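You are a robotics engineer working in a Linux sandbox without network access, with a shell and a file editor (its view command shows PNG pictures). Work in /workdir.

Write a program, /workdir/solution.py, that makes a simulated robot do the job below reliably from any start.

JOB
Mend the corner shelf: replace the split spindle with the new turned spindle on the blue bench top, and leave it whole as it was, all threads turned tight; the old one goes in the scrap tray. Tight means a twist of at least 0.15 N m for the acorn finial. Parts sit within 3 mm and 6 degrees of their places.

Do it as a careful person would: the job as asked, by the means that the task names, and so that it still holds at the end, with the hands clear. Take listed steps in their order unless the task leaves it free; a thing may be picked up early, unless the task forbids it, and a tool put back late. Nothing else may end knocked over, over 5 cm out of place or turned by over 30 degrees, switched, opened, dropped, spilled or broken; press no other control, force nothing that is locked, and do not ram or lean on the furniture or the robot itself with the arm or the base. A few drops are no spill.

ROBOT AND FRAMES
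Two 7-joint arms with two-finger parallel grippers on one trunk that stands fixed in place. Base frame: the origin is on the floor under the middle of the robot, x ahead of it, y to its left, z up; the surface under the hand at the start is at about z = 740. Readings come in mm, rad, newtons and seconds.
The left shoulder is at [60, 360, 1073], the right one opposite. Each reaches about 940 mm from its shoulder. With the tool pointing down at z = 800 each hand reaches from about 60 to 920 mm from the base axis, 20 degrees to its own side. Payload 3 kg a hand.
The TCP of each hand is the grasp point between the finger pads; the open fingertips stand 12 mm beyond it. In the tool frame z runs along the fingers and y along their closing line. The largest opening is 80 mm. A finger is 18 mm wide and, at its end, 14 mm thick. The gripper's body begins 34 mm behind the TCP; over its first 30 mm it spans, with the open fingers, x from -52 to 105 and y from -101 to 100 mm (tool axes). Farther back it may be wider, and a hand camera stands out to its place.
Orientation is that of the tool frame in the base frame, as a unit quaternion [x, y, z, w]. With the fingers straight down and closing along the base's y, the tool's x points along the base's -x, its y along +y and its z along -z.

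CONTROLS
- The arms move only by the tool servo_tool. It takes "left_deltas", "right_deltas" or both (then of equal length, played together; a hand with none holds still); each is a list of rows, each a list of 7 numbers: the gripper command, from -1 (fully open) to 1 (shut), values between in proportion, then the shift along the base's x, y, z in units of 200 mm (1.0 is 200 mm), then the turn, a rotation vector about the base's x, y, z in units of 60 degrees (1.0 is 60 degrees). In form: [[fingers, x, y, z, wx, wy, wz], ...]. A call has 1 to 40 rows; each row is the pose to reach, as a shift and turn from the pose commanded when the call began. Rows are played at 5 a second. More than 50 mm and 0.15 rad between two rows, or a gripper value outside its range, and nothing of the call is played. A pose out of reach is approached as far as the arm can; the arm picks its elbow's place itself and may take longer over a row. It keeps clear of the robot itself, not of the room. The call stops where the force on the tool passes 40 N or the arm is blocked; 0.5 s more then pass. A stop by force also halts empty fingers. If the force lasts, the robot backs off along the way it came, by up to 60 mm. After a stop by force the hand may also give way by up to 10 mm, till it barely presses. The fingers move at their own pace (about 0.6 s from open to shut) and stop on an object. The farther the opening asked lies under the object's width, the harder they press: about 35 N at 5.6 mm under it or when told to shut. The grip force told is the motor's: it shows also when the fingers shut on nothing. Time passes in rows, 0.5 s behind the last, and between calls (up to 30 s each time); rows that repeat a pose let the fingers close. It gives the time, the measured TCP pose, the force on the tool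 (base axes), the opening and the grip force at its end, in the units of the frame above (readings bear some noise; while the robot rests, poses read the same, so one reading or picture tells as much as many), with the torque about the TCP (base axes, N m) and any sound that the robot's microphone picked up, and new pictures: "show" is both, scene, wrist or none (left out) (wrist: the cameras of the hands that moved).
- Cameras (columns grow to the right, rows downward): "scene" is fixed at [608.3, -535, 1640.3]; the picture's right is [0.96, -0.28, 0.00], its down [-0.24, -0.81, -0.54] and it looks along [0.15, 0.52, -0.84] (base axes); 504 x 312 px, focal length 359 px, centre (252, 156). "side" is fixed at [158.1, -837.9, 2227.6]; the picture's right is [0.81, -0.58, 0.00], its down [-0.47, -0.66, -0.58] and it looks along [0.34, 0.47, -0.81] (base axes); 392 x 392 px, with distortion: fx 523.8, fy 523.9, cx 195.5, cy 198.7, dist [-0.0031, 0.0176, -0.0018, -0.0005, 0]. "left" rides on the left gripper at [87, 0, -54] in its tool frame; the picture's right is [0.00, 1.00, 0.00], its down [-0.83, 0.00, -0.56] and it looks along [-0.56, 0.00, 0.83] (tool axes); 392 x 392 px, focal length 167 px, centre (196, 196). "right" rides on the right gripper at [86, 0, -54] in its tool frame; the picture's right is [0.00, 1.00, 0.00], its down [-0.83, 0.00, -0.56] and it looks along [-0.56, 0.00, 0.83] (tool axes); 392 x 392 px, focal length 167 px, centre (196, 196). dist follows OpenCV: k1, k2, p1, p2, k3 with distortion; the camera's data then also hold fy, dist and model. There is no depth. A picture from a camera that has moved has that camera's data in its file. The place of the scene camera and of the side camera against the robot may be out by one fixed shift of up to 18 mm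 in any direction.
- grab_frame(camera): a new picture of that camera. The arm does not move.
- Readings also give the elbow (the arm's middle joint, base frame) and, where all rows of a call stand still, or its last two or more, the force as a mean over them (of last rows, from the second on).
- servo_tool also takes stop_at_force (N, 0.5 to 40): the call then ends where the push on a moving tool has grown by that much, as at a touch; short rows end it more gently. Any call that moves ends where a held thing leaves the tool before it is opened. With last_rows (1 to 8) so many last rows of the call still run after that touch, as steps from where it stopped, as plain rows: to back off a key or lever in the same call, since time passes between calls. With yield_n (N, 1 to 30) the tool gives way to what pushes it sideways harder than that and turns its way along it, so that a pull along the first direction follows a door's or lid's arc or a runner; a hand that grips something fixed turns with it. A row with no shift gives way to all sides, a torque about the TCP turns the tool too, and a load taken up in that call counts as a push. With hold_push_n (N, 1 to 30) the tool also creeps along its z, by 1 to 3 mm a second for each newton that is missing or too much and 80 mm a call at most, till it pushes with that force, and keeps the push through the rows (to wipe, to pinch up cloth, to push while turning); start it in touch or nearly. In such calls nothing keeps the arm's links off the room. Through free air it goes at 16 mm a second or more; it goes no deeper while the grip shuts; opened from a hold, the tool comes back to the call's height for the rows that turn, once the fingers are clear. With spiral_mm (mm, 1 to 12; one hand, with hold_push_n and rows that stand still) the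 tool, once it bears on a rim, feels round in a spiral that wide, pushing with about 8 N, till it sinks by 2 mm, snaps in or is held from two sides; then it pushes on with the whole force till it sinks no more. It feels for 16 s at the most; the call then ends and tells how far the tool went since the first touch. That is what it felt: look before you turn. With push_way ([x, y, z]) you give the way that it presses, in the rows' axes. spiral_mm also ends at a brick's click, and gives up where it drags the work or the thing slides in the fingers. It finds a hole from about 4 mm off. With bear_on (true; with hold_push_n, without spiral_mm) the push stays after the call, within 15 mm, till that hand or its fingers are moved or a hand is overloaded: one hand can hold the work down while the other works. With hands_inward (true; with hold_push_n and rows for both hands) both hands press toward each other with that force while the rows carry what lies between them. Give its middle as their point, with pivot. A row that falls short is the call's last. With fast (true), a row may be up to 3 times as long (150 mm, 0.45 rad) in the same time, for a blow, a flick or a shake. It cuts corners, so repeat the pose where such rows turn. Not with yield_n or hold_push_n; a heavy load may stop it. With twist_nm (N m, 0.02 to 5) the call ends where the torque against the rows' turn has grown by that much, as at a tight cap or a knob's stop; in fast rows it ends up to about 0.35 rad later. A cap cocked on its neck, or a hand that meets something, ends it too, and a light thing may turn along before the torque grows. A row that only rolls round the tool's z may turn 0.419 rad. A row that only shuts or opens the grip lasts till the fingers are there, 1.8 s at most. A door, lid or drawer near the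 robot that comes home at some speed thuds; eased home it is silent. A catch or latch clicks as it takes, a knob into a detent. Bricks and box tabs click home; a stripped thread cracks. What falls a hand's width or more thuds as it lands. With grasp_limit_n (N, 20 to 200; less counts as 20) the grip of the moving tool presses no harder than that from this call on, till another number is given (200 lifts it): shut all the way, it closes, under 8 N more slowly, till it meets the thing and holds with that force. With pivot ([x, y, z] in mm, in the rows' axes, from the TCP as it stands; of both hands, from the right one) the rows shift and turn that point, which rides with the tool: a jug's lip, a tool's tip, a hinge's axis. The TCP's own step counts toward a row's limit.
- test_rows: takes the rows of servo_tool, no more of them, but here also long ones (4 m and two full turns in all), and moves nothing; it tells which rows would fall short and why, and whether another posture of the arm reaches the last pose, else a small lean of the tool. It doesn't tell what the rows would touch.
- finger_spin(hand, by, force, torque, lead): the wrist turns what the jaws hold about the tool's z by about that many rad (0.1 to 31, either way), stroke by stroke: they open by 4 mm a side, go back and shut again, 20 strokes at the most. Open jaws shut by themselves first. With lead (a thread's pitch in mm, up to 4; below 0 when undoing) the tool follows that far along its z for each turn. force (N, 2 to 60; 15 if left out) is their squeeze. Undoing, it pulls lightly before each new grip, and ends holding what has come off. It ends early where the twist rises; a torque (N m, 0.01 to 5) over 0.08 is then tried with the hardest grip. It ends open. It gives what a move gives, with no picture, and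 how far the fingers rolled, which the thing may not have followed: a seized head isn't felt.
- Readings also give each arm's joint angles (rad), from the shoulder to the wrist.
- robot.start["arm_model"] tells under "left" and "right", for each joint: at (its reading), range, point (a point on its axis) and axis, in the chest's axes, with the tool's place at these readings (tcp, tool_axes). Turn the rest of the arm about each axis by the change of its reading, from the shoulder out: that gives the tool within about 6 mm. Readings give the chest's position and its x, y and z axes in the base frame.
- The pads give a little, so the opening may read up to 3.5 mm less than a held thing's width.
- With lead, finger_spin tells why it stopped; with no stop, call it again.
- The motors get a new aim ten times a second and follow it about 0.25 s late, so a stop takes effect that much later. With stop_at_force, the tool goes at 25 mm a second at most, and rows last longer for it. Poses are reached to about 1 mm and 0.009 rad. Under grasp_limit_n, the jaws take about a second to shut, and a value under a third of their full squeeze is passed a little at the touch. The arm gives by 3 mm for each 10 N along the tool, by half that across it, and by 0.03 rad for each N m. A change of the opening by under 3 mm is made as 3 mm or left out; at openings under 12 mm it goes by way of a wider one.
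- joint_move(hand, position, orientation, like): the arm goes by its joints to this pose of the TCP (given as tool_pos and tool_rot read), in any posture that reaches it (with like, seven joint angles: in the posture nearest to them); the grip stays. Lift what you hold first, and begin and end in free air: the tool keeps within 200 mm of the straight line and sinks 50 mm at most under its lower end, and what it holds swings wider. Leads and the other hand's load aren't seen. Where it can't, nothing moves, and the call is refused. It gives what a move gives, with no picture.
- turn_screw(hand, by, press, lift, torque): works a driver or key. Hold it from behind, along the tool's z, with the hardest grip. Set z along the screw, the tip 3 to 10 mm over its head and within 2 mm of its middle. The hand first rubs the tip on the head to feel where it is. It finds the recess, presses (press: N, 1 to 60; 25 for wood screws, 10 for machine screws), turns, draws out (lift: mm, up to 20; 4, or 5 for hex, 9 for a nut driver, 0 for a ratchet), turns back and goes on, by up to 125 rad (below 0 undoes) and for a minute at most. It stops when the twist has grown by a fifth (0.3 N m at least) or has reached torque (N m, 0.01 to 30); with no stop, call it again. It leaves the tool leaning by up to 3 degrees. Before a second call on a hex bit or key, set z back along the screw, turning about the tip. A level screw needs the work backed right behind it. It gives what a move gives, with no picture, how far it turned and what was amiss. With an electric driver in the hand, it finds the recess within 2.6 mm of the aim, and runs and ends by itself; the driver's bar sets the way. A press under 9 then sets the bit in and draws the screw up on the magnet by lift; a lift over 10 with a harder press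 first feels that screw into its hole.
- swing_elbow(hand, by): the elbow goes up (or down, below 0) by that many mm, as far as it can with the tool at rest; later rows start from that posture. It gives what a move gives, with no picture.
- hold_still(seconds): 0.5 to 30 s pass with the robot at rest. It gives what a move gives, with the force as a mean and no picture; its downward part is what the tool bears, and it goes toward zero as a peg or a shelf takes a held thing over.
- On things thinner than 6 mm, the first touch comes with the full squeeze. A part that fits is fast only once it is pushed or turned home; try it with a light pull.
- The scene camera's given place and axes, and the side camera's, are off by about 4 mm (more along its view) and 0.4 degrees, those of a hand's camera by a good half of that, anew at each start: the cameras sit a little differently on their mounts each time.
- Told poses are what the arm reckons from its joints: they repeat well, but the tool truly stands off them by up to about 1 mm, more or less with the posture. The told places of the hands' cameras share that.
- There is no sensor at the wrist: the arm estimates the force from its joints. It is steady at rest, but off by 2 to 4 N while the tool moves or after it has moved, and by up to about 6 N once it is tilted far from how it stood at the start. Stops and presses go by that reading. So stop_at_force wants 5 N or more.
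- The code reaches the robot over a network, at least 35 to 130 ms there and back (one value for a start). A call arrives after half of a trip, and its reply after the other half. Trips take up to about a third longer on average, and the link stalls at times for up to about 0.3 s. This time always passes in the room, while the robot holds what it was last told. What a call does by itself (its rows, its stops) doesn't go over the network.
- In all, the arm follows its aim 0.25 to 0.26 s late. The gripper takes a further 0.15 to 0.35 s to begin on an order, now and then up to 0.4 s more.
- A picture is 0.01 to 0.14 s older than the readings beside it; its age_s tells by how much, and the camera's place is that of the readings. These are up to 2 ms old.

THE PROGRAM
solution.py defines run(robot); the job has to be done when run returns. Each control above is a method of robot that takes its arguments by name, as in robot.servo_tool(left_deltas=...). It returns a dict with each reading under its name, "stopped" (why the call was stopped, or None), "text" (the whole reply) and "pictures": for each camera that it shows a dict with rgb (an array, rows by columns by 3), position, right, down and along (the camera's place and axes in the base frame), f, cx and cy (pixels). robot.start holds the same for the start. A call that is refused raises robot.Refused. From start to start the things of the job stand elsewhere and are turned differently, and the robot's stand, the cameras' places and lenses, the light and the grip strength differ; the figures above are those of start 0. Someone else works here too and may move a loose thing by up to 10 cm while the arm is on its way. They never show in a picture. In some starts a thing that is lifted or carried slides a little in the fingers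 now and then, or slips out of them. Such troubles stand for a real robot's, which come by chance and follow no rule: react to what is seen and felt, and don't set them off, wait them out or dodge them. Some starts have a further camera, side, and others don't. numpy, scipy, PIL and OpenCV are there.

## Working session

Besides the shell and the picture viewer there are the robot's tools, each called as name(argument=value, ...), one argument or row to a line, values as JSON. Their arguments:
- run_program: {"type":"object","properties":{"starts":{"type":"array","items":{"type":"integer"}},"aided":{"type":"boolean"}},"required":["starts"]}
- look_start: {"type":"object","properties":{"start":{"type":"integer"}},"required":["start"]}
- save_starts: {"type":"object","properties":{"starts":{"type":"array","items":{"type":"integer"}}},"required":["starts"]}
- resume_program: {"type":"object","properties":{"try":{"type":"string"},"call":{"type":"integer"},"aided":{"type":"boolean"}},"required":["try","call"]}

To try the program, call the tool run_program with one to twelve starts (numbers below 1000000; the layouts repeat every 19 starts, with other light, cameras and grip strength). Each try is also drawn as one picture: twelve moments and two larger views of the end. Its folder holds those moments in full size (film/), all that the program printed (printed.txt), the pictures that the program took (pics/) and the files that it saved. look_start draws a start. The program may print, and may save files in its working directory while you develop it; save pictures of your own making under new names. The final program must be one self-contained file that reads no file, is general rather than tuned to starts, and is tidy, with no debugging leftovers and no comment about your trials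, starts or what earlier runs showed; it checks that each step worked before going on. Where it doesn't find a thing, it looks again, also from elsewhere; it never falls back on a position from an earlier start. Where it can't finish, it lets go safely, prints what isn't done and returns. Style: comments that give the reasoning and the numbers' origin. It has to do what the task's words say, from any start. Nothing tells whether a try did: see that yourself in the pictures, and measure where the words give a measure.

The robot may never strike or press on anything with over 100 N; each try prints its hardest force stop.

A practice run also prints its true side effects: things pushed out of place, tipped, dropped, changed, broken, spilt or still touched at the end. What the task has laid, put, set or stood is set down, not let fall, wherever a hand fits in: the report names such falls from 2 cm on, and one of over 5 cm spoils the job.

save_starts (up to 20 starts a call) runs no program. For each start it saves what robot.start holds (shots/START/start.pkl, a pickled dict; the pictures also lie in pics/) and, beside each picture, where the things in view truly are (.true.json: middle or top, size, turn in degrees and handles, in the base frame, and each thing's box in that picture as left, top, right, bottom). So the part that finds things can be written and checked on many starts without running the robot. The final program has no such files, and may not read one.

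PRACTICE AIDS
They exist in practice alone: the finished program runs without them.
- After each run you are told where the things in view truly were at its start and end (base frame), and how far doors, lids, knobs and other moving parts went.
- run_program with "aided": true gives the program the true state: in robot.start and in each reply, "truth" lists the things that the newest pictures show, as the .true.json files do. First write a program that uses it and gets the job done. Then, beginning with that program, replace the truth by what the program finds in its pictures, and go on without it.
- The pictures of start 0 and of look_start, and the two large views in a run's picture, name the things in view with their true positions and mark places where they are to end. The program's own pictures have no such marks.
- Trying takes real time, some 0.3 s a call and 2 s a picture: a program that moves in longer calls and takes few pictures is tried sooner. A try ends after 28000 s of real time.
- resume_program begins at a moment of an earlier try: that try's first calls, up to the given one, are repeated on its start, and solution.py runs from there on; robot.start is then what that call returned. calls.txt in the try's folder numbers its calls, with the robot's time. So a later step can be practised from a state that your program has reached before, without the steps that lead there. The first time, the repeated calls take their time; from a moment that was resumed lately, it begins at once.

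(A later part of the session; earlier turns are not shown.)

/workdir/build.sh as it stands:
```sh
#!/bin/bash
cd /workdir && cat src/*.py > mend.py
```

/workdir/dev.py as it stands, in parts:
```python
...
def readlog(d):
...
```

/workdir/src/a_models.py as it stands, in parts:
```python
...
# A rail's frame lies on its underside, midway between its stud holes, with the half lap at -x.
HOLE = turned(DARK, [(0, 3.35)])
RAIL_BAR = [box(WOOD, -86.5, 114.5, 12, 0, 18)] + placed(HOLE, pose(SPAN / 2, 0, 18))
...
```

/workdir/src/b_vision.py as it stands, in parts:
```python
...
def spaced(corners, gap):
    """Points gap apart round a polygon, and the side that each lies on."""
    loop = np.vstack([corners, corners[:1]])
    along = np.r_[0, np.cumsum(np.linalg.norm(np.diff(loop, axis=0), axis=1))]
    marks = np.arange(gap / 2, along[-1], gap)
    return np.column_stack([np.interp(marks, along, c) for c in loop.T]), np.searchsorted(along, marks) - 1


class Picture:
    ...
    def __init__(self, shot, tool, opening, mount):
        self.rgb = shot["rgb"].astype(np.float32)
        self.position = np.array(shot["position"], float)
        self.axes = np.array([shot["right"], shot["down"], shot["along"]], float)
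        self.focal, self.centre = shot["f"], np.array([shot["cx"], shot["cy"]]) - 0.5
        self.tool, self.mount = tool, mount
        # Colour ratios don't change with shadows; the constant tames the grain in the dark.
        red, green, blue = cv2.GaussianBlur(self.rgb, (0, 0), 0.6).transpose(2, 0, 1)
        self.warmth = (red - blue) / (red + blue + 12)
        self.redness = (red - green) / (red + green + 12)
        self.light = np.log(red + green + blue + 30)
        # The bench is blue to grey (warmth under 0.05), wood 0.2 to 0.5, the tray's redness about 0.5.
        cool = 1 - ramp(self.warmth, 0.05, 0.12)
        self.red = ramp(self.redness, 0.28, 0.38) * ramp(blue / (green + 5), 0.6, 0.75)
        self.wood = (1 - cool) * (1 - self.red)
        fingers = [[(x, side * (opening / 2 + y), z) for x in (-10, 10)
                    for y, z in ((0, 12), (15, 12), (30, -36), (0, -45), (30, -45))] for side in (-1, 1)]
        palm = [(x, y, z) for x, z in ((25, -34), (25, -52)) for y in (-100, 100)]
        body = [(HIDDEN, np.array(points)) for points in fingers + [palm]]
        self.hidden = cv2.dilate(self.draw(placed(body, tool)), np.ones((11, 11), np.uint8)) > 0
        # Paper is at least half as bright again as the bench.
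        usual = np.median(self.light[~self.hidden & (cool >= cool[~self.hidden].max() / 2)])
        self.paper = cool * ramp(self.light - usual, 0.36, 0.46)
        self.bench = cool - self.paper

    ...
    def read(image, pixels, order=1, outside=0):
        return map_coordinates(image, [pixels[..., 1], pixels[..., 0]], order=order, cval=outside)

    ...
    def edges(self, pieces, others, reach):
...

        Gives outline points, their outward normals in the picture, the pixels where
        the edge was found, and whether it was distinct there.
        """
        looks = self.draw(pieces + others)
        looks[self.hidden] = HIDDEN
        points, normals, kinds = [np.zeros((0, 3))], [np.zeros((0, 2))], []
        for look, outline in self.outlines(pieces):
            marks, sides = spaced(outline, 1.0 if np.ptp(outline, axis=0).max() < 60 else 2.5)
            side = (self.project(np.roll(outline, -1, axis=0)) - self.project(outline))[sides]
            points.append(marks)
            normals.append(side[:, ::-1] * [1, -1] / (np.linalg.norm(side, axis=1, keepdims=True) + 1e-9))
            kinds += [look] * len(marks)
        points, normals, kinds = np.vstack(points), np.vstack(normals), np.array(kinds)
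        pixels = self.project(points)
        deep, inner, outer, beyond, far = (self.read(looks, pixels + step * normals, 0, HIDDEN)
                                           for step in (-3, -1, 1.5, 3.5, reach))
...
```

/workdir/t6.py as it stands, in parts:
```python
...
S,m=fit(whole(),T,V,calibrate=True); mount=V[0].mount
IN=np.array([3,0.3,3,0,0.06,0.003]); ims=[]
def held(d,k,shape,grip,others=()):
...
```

View /workdir/pics/m1.png

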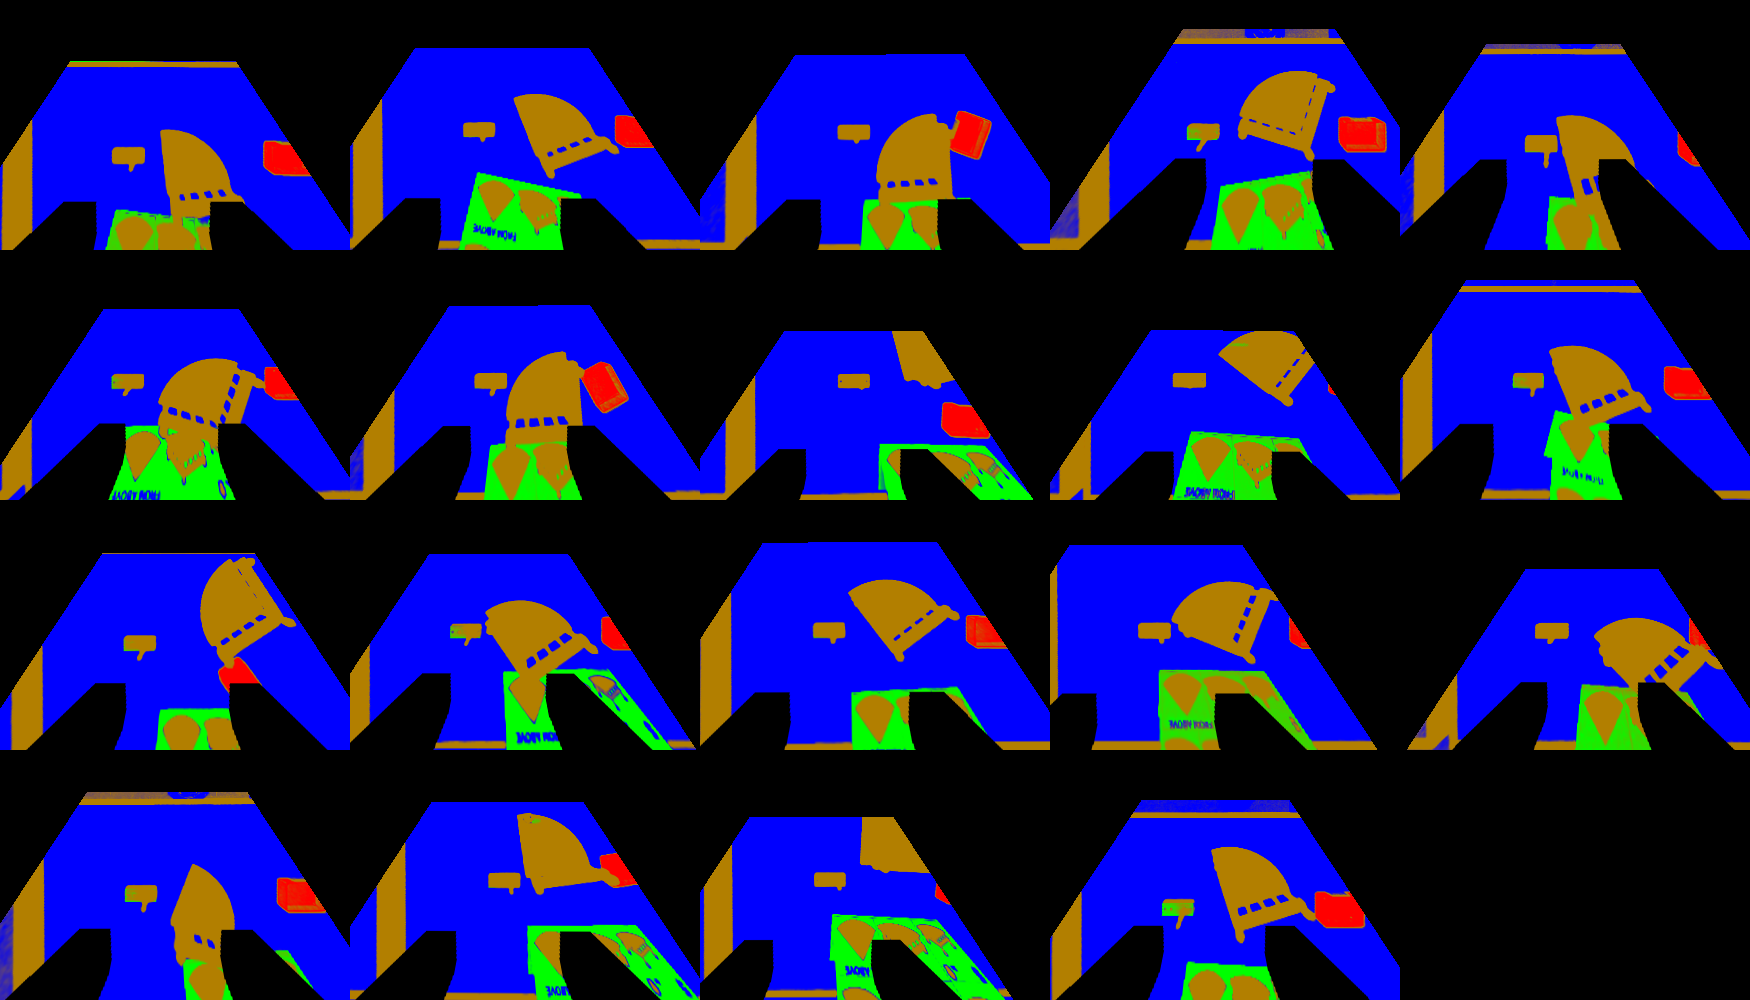

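```bash
cd /workdir; python - <<'E'
import re
p='src/a_models.py'; s=open(p).read()
s=s.replace("[(0, 3.35)]","[(0, 3.6)]"); open(p,'w').write(s)
p='src/b_vision.py'; s=open(p).read()
s=s.replace("marks, sides = spaced(outline, 1.0 if np.ptp(outline, axis=0).max() < 60 else 2.5)","marks, sides = spaced(outline, np.clip(np.ptp(outline, axis=0).max() / 20, 0.4, 2.5))")
s=s.replace("""for y, z in ((0, 12), (15, 12), (30, -36), (0, -45), (30, -45))]""","""for y, z in ((2, 12), (15, 12), (30, -36), (2, -45), (30, -45))]""")
open(p,'w').write(s)
E
./build.sh; sed -i 's/IN=np.array(\[3,0.3,3,0,0.06,0.003\])/IN=np.array([3,1.5,3,0,0.06,0.005])/' t6.py; python t6.py
```

```text
008_start1 12 [ 1.65  1.39 -0.13] [ 0.   -1.67  0.  ] 1.0 foot [ 0.04  1.39 55.24]
008_start1 12 [ 2.7   1.41 -0.64] [ 0.   -2.43  0.  ] 1.0 foot [ 0.35  1.41 54.71]
008_start1 12 [0.1  1.35 0.63] [-0.  -0.6  0. ] 1.0 foot [-0.48  1.35 56.03]
008_start1 3 [-1.54  0.52 -0.3 ] [0.   0.4  0.03] 0.91 foot [-3.45  0.52 13.71]
008_start1 3 [ 2.5   0.64 -0.85] [-0.    0.02 -0.04] 0.5 foot [ 0.5   0.64 13.15]
008_start1 3 [-1.46  0.26  1.25] [-0.01  1.32  0.18] 0.92 foot [-3.14  0.25 15.29]
014_start1 5 [-0.1   0.8  -1.05] [-0.   -0.49 -0.22] 1.0 foot [ 1.78  0.79 12.96]
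014_start1 5 [-0.08  0.81 -1.17] [-0.   -0.58 -0.22] 0.99 foot [ 1.78  0.8  12.85]
014_start1 5 [-0.12  0.78 -0.75] [ 0.01 -0.29 -0.2 ] 1.0 foot [ 1.81  0.77 13.26]
014_start1 6 [-1.69  0.45 -0.03] [-0.   -0.41 -0.04] 0.85 foot [ 0.21  0.45 13.99]
014_start1 6 [ 3.07  0.46 -0.3 ] [-0.   -0.51 -0.03] 0.68 foot [ 4.94  0.46 13.72]
014_start1 6 [0.9 0.4 0.5] [ 0.   -0.07 -0.02] 0.59 foot [ 2.88  0.4  14.51]
012_start1 1 [ 0.88  1.91 -0.5 ] [ 0.    0.07 -0.  ] 1.0 foot [ 0.9   1.91 18.9 ]
012_start1 1 [ 1.25  1.93 -0.75] [ 0.   -0.51  0.  ] 1.0 foot [ 1.08  1.93 18.65]
012_start1 1 [-0.05  1.88  0.07] [-0.    2.17  0.01] 1.0 foot [ 0.68  1.88 19.46]
012_start1 2 [ 0.51 -0.76 -1.52] [ 0.   -0.87 -0.  ] 0.88 foot [ 0.21 -0.76 17.88]
012_start1 2 [ 0.95 -0.79 -1.8 ] [ 0.   -1.49 -0.  ] 0.88 foot [ 0.44 -0.79 17.6 ]
012_start1 2 [-0.54 -0.73 -0.95] [ 0.    1.73 -0.  ] 0.91 foot [ 0.05 -0.73 18.44]
0 [0.01 1.69 0.2 ] 0.96
1 [0.61 1.78 0.07] 0.94
5 [0.31 1.39 0.21] 0.92
9 [0.09 1.65 0.28] 0.98
10 [ 0.56  2.04 -0.03] 0.79
```

View /workdir/pics/m1.png

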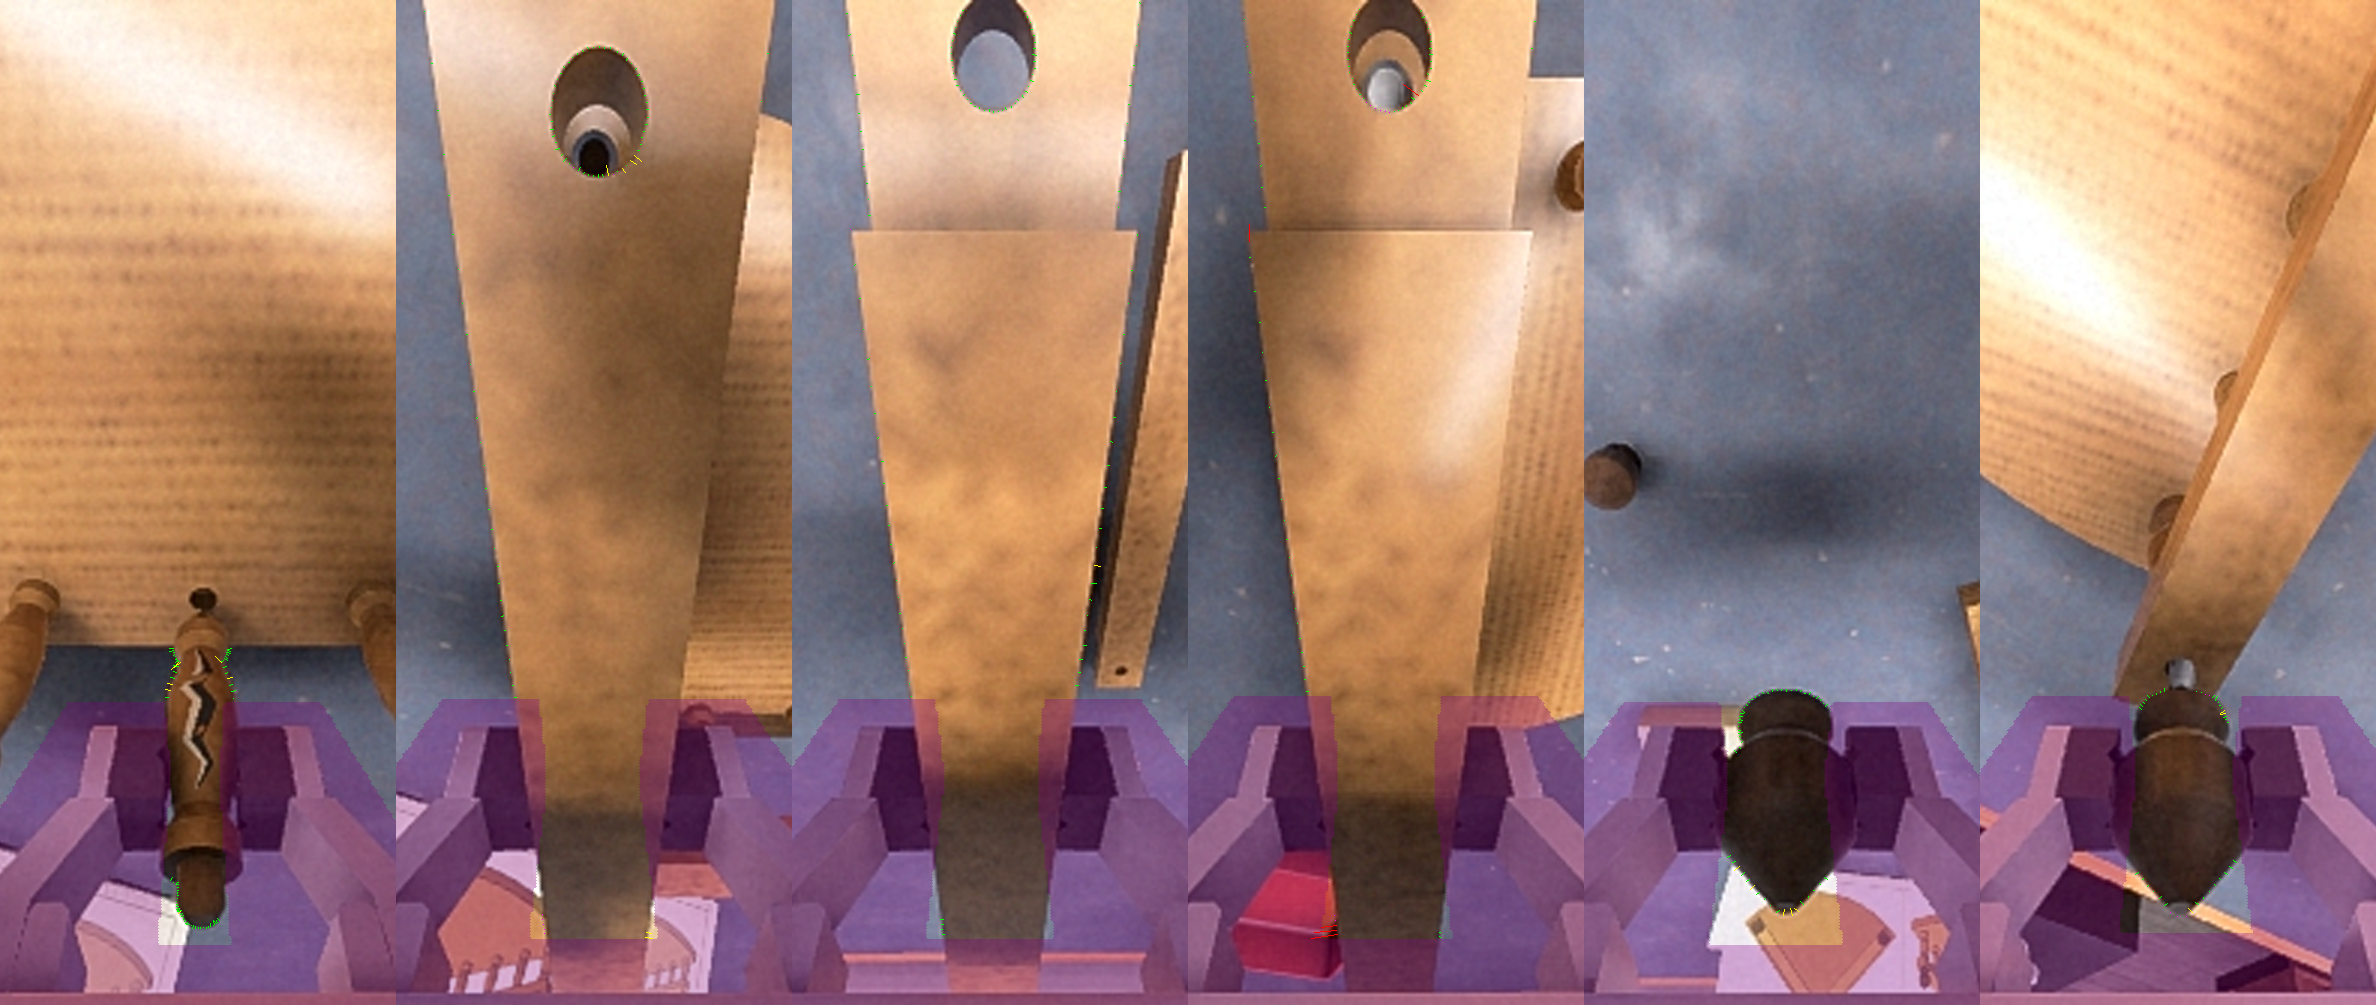

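```bash
cd /workdir; ls runs/012_start1 runs/013_start1; cat runs/012_start1/solution.py 2>/dev/null | head -60; grep -v '^  ' runs/012_start1/out.txt | sed 's/ e \[\([^]]*\)\].*yaw/ e \1 yaw/; s/ T \[.*\] w/ w/' | cut -c1-170 | sed -n 1,45p; python - <<'E'
from dev import *
for d in ('012_start1','013_start1'):
  for i,(n,k,v) in enumerate(readlog('runs/'+d)[:22]):
    print(i,n,{a:(b if 'deltas' not in a else (len(b),np.round(np.array(b[-1])*[1,200,200,200,1.047,1.047,1.047],2).tolist())) for a,b in k.items()})
E
```

```text
runs/012_start1:
calls.txt
film
film.png
log.pkl
out.txt
pics
printed.txt
solution.py

runs/013_start1:
calls.txt
film
film.png
log.pkl
out.txt
pics
printed.txt
solution.py
import sys; sys.path.insert(0,'/workdir')
from dev import *
import os
os.environ['X']='1'
from dims import shelf_from
def run(robot):
    quiet(); t0=time.time()
    robot=Rec(robot)
    h=H(robot,'right')
    for k,(loc,park,off) in enumerate(zip([[0,197],[0,0],[197,0]],[[420,-350],[420,-430],[420,-510]],[0,0.8,1.6])):
        h.move([*park,830],down(0),w=45,hold=1)
        r=h.shot(); t=min(things(r,'acorn'),key=lambda t:np.linalg.norm(np.array(t['centre'][:2])-park))
        h.move([*t['centre'][:2],760],hold=2); h.move(w=0,grasp_limit_n=200)
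        h.move([*park,920]); h.shot()
        o,a,R=shelf_from(h.shot('scene')['truth']); f=np.array([*(o+R@loc),857.])
        print('stud',f)
        h.move([*(f[:2]+[off,0]),920]);
        q7=h.last['right_joint angles'][6]
        h.move(R=rz(q7+3.5)*h.cR,rstep=0.41) if q7+3.5<3.1 else (h.move(R=rz((q7+3.5)/2)*h.cR,rstep=0.41),h.move(R=rz((q7+3.5)/2)*h.cR,rstep=0.41))
        h.move([*h.cp[:2],872],hold=2); h.shot()
        h.move([*h.cp[:2],861],stop_at_force=5,step=1); near(h.shot(),f)
        h.by([0,0,-0.8],hold=1)
        S=5.4; n=13
        for i in range(7):
            dz=-S/2/np.pi
            seq=[(0,0,0)]+[(0,dz*k/n,-S*k/n) for k in range(1,n+1)]+[(0,dz,-S)]
            rows(h,seq,grasp_limit_n=20,twist_nm=0.12)
            near(h.shot(),f)
            q7=h.last['right_joint angles'][6]; back=q7+3.5
            rows(h,[(36,0,0)]+[(36,0,back*k/14) for k in range(1,15)])
        if k==0:
            h.move(w=0,grasp_limit_n=200)
            for i in range(30):
                h.move(R=rz(-0.12)*h.cR,hold=4,tag='tight'); 
                r=h.shot(); near(r,f)
                if abs(h.last['right_wrist_torque'][2])>0.33 or np.linalg.norm(h.last['right_ft_force'][:2])>7: break
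            h.call('hold_still',seconds=2)
            h.move(w=36,hold=4); near(h.shot(),f)
        elif k==1:
            for tq in (0.16,0.25,0.35):
                h.call('finger_spin',hand='right',by=3,force=30,torque=tq,lead=1); near(h.shot(),f)
        else:
            h.move(w=0,grasp_limit_n=200)
            for tq in (0.1,0.2,0.3):
                rows(h,[(0,0,-0.06*k) for k in range(1,40)],twist_nm=tq); near(h.shot(),f)
                h.call('hold_still',seconds=1)
                h.move(w=36,hold=4)
                q7=h.last['right_joint angles'][6]; back=q7+3.5
                rows(h,[(36,0,back*k/14) for k in range(1,15)])
                h.move(w=0)
        h.move(w=45); h.by([0,0,60])
        print(time.time()-t0)
221.4 move p [ 419.  -349.3  829.4] e -1.   0.7 -0.6 yaw 0.2 F [-1.6, -0.3, -0.7] w 44.6 0.0  
223.1 move p [ 418.  -349.9  759.4] e -1.   0.1 -0.6 yaw 0.2 F [-1.5, 0.8, -1.1] w 44.6 0.0  
224.9 move p [ 418.  -349.9  759.4] e -1.   0.1 -0.6 yaw 0.2 F [-1.5, 0.8, -1.1] w 24.8 33.4  
226.9 move p [ 419.4 -350.3  919.4] e -0.6 -0.3 -0.6 yaw 0.1 F [0.1, 0.0, -1.8] w 24.8 33.0  
stud [ 508.81 -226.61  857.  ]
228.9 move p [ 507.5 -226.4  919.4] e -1.31  0.21 -0.6  yaw -0.0 F [-0.3, -2.5, -0.3] w 24.8 33.1  
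230.8 move p [ 508.3 -226.8  919.8] e -0.51 -0.19 -0.2  yaw 110.8 F [-3.2, -0.7, -0.6] w 24.8 32.6  
232.4 move p [ 507.8 -226.4  920.1] e -1.01  0.21  0.1  yaw -138.1 F [-0.1, 1.7, -2.3] w 24.8 32.8  
233.8 move p [ 508.1 -226.6  871.4] e -0.71  0.01 -0.6  yaw -137.5 F [0.1, 0.6, -0.8] w 24.8 33.6  
236.4 move p [ 508.  -226.6  864.6] e -0.81  0.01  3.6  yaw -137.5 F [-0.5, 1.1, 0.0] w 24.8 32.8 stopped in row 9 (right hand): the force on the tool changed by as much 
237.6 move p [ 508.1 -226.6  864.6] e 0.1 0.  0.8 yaw -137.5 F [-0.9, 0.5, 2.6] w 24.8 32.7  
241.6 rows p [ 508.7 -226.3  863.2] e 0.7  0.3  0.26 yaw -86.9 F [-1.6, 0.4, -0.5] w 24.8 20.6  
245.7 rows p [ 507.9 -226.6  863. ] e -0.1   0.    0.06 yaw -130.7 F [-1.4, 1.4, -0.1] w 36.0 0.0  
247.6 rows p [ 507.6 -226.9  863. ] e -0.4  -0.3   0.92 yaw -159.5 F [-1.3, -2.6, 0.5] w 24.5 18.2 stopped in row 4 (right hand): the torque grew by the amount asked; the
251.6 rows p [ 507.5 -226.9  863.2] e -0.1  0.   0.2 yaw -100.1 F [-1.0, 0.9, 0.0] w 35.6 0.0  
253.6 rows p [ 507.5 -227.2  863.1] e -0.1  -0.3   0.96 yaw -114.2 F [-0.2, -0.9, 0.2] w 24.5 18.8 stopped in row 3 (right hand): the torque grew by the amount asked; the
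257.6 rows p [ 507.9 -227.4  863.2] e  0.4 -0.2  0.1 yaw -98.3 F [-1.1, 1.5, -1.4] w 35.6 0.1  
260.2 rows p [ 507.5 -227.5  863.1] e  0.   -0.3   0.86 yaw -159.9 F [-0.1, -1.0, 0.4] w 24.8 19.0 stopped in row 5 (right hand): the torque grew by the amount asked; the
264.3 rows p [ 507.4 -227.2  863. ] e -0.1  0.3 -0.1 yaw -100.4 F [-0.9, 0.3, -0.8] w 36.0 0.1  
266.3 rows p [ 507.2 -227.2  863. ] e -0.3   0.3   0.76 yaw -138.7 F [-1.3, 0.8, -1.8] w 24.8 18.3 stopped in row 4 (right hand): the torque grew by the amount asked; the
270.3 rows p [ 507.5 -227.   862.8] e  0.3  0.2 -0.2 yaw -99.2 F [-0.9, 0.5, -0.6] w 36.0 0.1  
272.5 rows p [ 507.4 -227.   862.7] e 0.2  0.2  0.56 yaw -137.3 F [-2.5, 1.6, 0.4] w 24.8 19.7 stopped in row 4 (right hand): the torque grew by the amount asked; the com
276.5 rows p [ 507.6 -226.9  862.9] e 0.2 0.1 0.2 yaw -99.4 F [-0.4, -0.8, -2.3] w 35.6 0.0  
280.7 rows p [ 507.1 -227.   861.9] e -0.3   0.    0.06 yaw -48.5 F [1.4, 0.8, 0.0] w 24.5 18.6  
284.9 rows p [ 507.3 -227.   862. ] e -0.1   0.    0.16 yaw -128.9 F [-0.6, 1.4, -1.3] w 36.4 0.0  
286.1 move p [ 507.4 -227.1  862. ] e  0.   -0.1   0.16 yaw -129.1 F [-0.6, 1.4, -1.3] w 24.5 33.1  
287.7 tight p [ 507.4 -227.1  861.9] e  0.   -0.1   0.06 yaw -136.1 F [0.4, 0.8, -1.5] w 24.5 32.8  
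289.5 tight p [ 507.4 -227.1  861.9] e  0.   -0.1   0.06 yaw -142.9 F [-1.3, 0.0, -2.1] w 24.5 33.0  
291.3 tight p [ 507.4 -227.1  861.9] e  0.   -0.1   0.06 yaw -149.7 F [-0.2, 0.8, -2.9] w 24.5 33.1  
293.2 tight p [ 507.5 -227.1  861.9] e  0.1  -0.1   0.06 yaw -156.6 F [0.0, -1.1, -2.1] w 24.5 32.9  
294.9 tight p [ 507.5 -227.1  861.9] e  0.1  -0.1   0.06 yaw -163.6 F [-0.4, 0.3, -1.1] w 24.5 33.1  
296.7 tight p [ 507.4 -227.1  861.9] e  0.   -0.1   0.06 yaw -170.8 F [-0.5, 0.1, -1.0] w 24.5 32.8  
298.5 tight p [ 507.5 -227.2  861.9] e  0.1  -0.2   0.06 yaw -177.2 F [-0.8, -0.3, -1.2] w 24.5 32.8  
300.3 tight p [ 507.5 -227.2  861.8] e  0.1  -0.2  -0.04 yaw 175.9 F [-1.3, -0.4, -0.9] w 24.5 33.0  
302.1 tight p [ 507.5 -227.2  861.8] e  0.1  -0.2  -0.04 yaw 168.8 F [0.3, 0.9, 0.1] w 24.5 32.6  
303.8 tight p [ 507.5 -227.3  861.8] e  0.1  -0.3  -0.04 yaw 162.2 F [-0.6, 0.5, -1.9] w 24.5 32.6  
305.6 tight p [ 507.5 -227.3  861.8] e  0.1  -0.3  -0.04 yaw 155.2 F [-1.8, -0.7, -2.0] w 24.5 33.0  
307.4 tight p [ 507.5 -227.3  861.8] e  0.1  -0.3  -0.04 yaw 148.0 F [-1.3, -0.5, -0.7] w 24.5 33.1  
309.1 tight p [ 507.5 -227.3  861.8] e  0.1  -0.3  -0.04 yaw 141.3 F [0.1, -1.3, -2.3] w 24.5 32.4  
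310.9 tight p [ 507.4 -227.4  861.7] e  0.   -0.4  -0.14 yaw 134.6 F [-1.5, -1.0, -0.7] w 24.5 33.1  
312.7 tight p [ 507.4 -227.4  861.7] e  0.   -0.4  -0.14 yaw 127.5 F [-0.1, 0.0, -2.1] w 24.5 32.8  
314.4 tight p [ 507.4 -227.4  861.7] e  0.   -0.4  -0.14 yaw 120.8 F [-0.5, -0.8, -1.5] w 24.5 33.2  
316.2 tight p [ 507.4 -227.4  861.7] e  0.   -0.4  -0.14 yaw 113.9 F [-0.1, 0.2, -1.3] w 24.5 32.7  
317.9 tight p [ 507.4 -227.4  861.7] e  0.   -0.4  -0.14 yaw 106.7 F [-0.9, -0.7, -1.1] w 24.5 32.9  
319.7 tight p [ 507.4 -227.4  861.7] e  0.   -0.4  -0.14 yaw 99.9 F [-0.7, -1.3, -0.1] w 24.5 32.7  
0 start {}
1 servo_tool {'right_deltas': (6, [-0.12, -0.8, 160.0, -75.1, -0.0, 0.0, 0.0])}
2 grab_frame {'camera': 'right'}
3 servo_tool {'right_deltas': (4, [-0.12, -1.0, 0.0, -70.0, 0.0, 0.0, 0.0])}
4 servo_tool {'right_deltas': (1, [1.0, 0.0, 0.0, 0.0, 0.0, 0.0, 0.0]), 'grasp_limit_n': 200}
5 servo_tool {'right_deltas': (5, [1.0, 1.0, 0.0, 160.0, 0.0, 0.0, 0.0])}
6 grab_frame {'camera': 'right'}
7 grab_frame {'camera': 'scene'}
8 servo_tool {'right_deltas': (4, [1.0, 88.81, 123.39, 0.0, 0.0, 0.0, 0.0])}
9 servo_tool {'right_deltas': (5, [1.0, 0.0, 0.0, 0.0, 0.0, 0.0, 1.94])}
10 servo_tool {'right_deltas': (5, [1.0, 0.0, 0.0, 0.0, 0.0, 0.0, 1.94])}
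11 servo_tool {'right_deltas': (4, [1.0, 0.0, 0.0, -48.0, 0.0, 0.0, 0.0])}
12 grab_frame {'camera': 'right'}
13 servo_tool {'right_deltas': (11, [1.0, 0.0, 0.0, -11.0, 0.0, 0.0, 0.0]), 'stop_at_force': 5}
14 grab_frame {'camera': 'right'}
15 servo_tool {'right_deltas': (2, [1.0, 0.0, 0.0, -0.8, 0.0, 0.0, 0.0])}
16 servo_tool {'right_deltas': (15, [1.0, 0.0, 0.0, -0.86, 0.0, 0.0, -5.4]), 'grasp_limit_n': 20, 'twist_nm': 0.12}
17 grab_frame {'camera': 'right'}
18 servo_tool {'right_deltas': (15, [0.1, 0.0, 0.0, 0.0, 0.0, 0.0, 5.51])}
19 servo_tool {'right_deltas': (15, [1.0, 0.0, 0.0, -0.86, 0.0, 0.0, -5.4]), 'grasp_limit_n': 20, 'twist_nm': 0.12}
20 grab_frame {'camera': 'right'}
21 servo_tool {'right_deltas': (15, [0.1, 0.0, 0.0, 0.0, 0.0, 0.0, 1.04])}
0 start {}
1 servo_tool {'left_deltas': (8, [-1.0, -129.0, 251.4, 60.6, 0.0, 0.0, 0.0])}
2 grab_frame {'camera': 'scene'}
3 servo_tool {'right_deltas': (5, [-1.0, 0.0, 0.0, -196.5, 0.0, 0.0, 0.0])}
4 servo_tool {'right_deltas': (2, [-0.12, 12.15, 70.49, 0.0, -0.0, 0.0, 0.0])}
5 servo_tool {'right_deltas': (4, [-0.12, 0.0, 0.0, -72.0, 0.0, 0.0, 0.0])}
6 grab_frame {'camera': 'right'}
7 servo_tool {'right_deltas': (1, [1.0, 0.0, 0.0, 0.0, 0.0, 0.0, 0.0]), 'grasp_limit_n': 200}
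8 servo_tool {'right_deltas': (4, [1.0, 0.0, 0.0, 0.0, 0.0, 0.0, 1.2])}
9 grab_frame {'camera': 'right'}
10 finger_spin {'hand': 'right', 'by': 2.5, 'force': 8, 'torque': 0.1, 'lead': 1}
11 grab_frame {'camera': 'right'}
12 finger_spin {'hand': 'right', 'by': 1.0, 'force': 8, 'torque': 0.16, 'lead': 1}
13 grab_frame {'camera': 'right'}
14 finger_spin {'hand': 'right', 'by': 1.0, 'force': 8, 'torque': 0.22, 'lead': 1}
15 grab_frame {'camera': 'right'}
16 finger_spin {'hand': 'right', 'by': 1.0, 'force': 8, 'torque': 0.3, 'lead': 1}
17 grab_frame {'camera': 'right'}
18 finger_spin {'hand': 'right', 'by': 1.0, 'force': 8, 'torque': 0.4, 'lead': 1}
19 grab_frame {'camera': 'right'}
20 servo_tool {'right_deltas': (1, [-0.12, 0.0, 0.0, 0.0, 0.0, 0.0, 0.0])}
21 servo_tool {'right_deltas': (2, [-0.12, 0.0, 0.0, 60.0, 0.0, 0.0, 0.0])}
```

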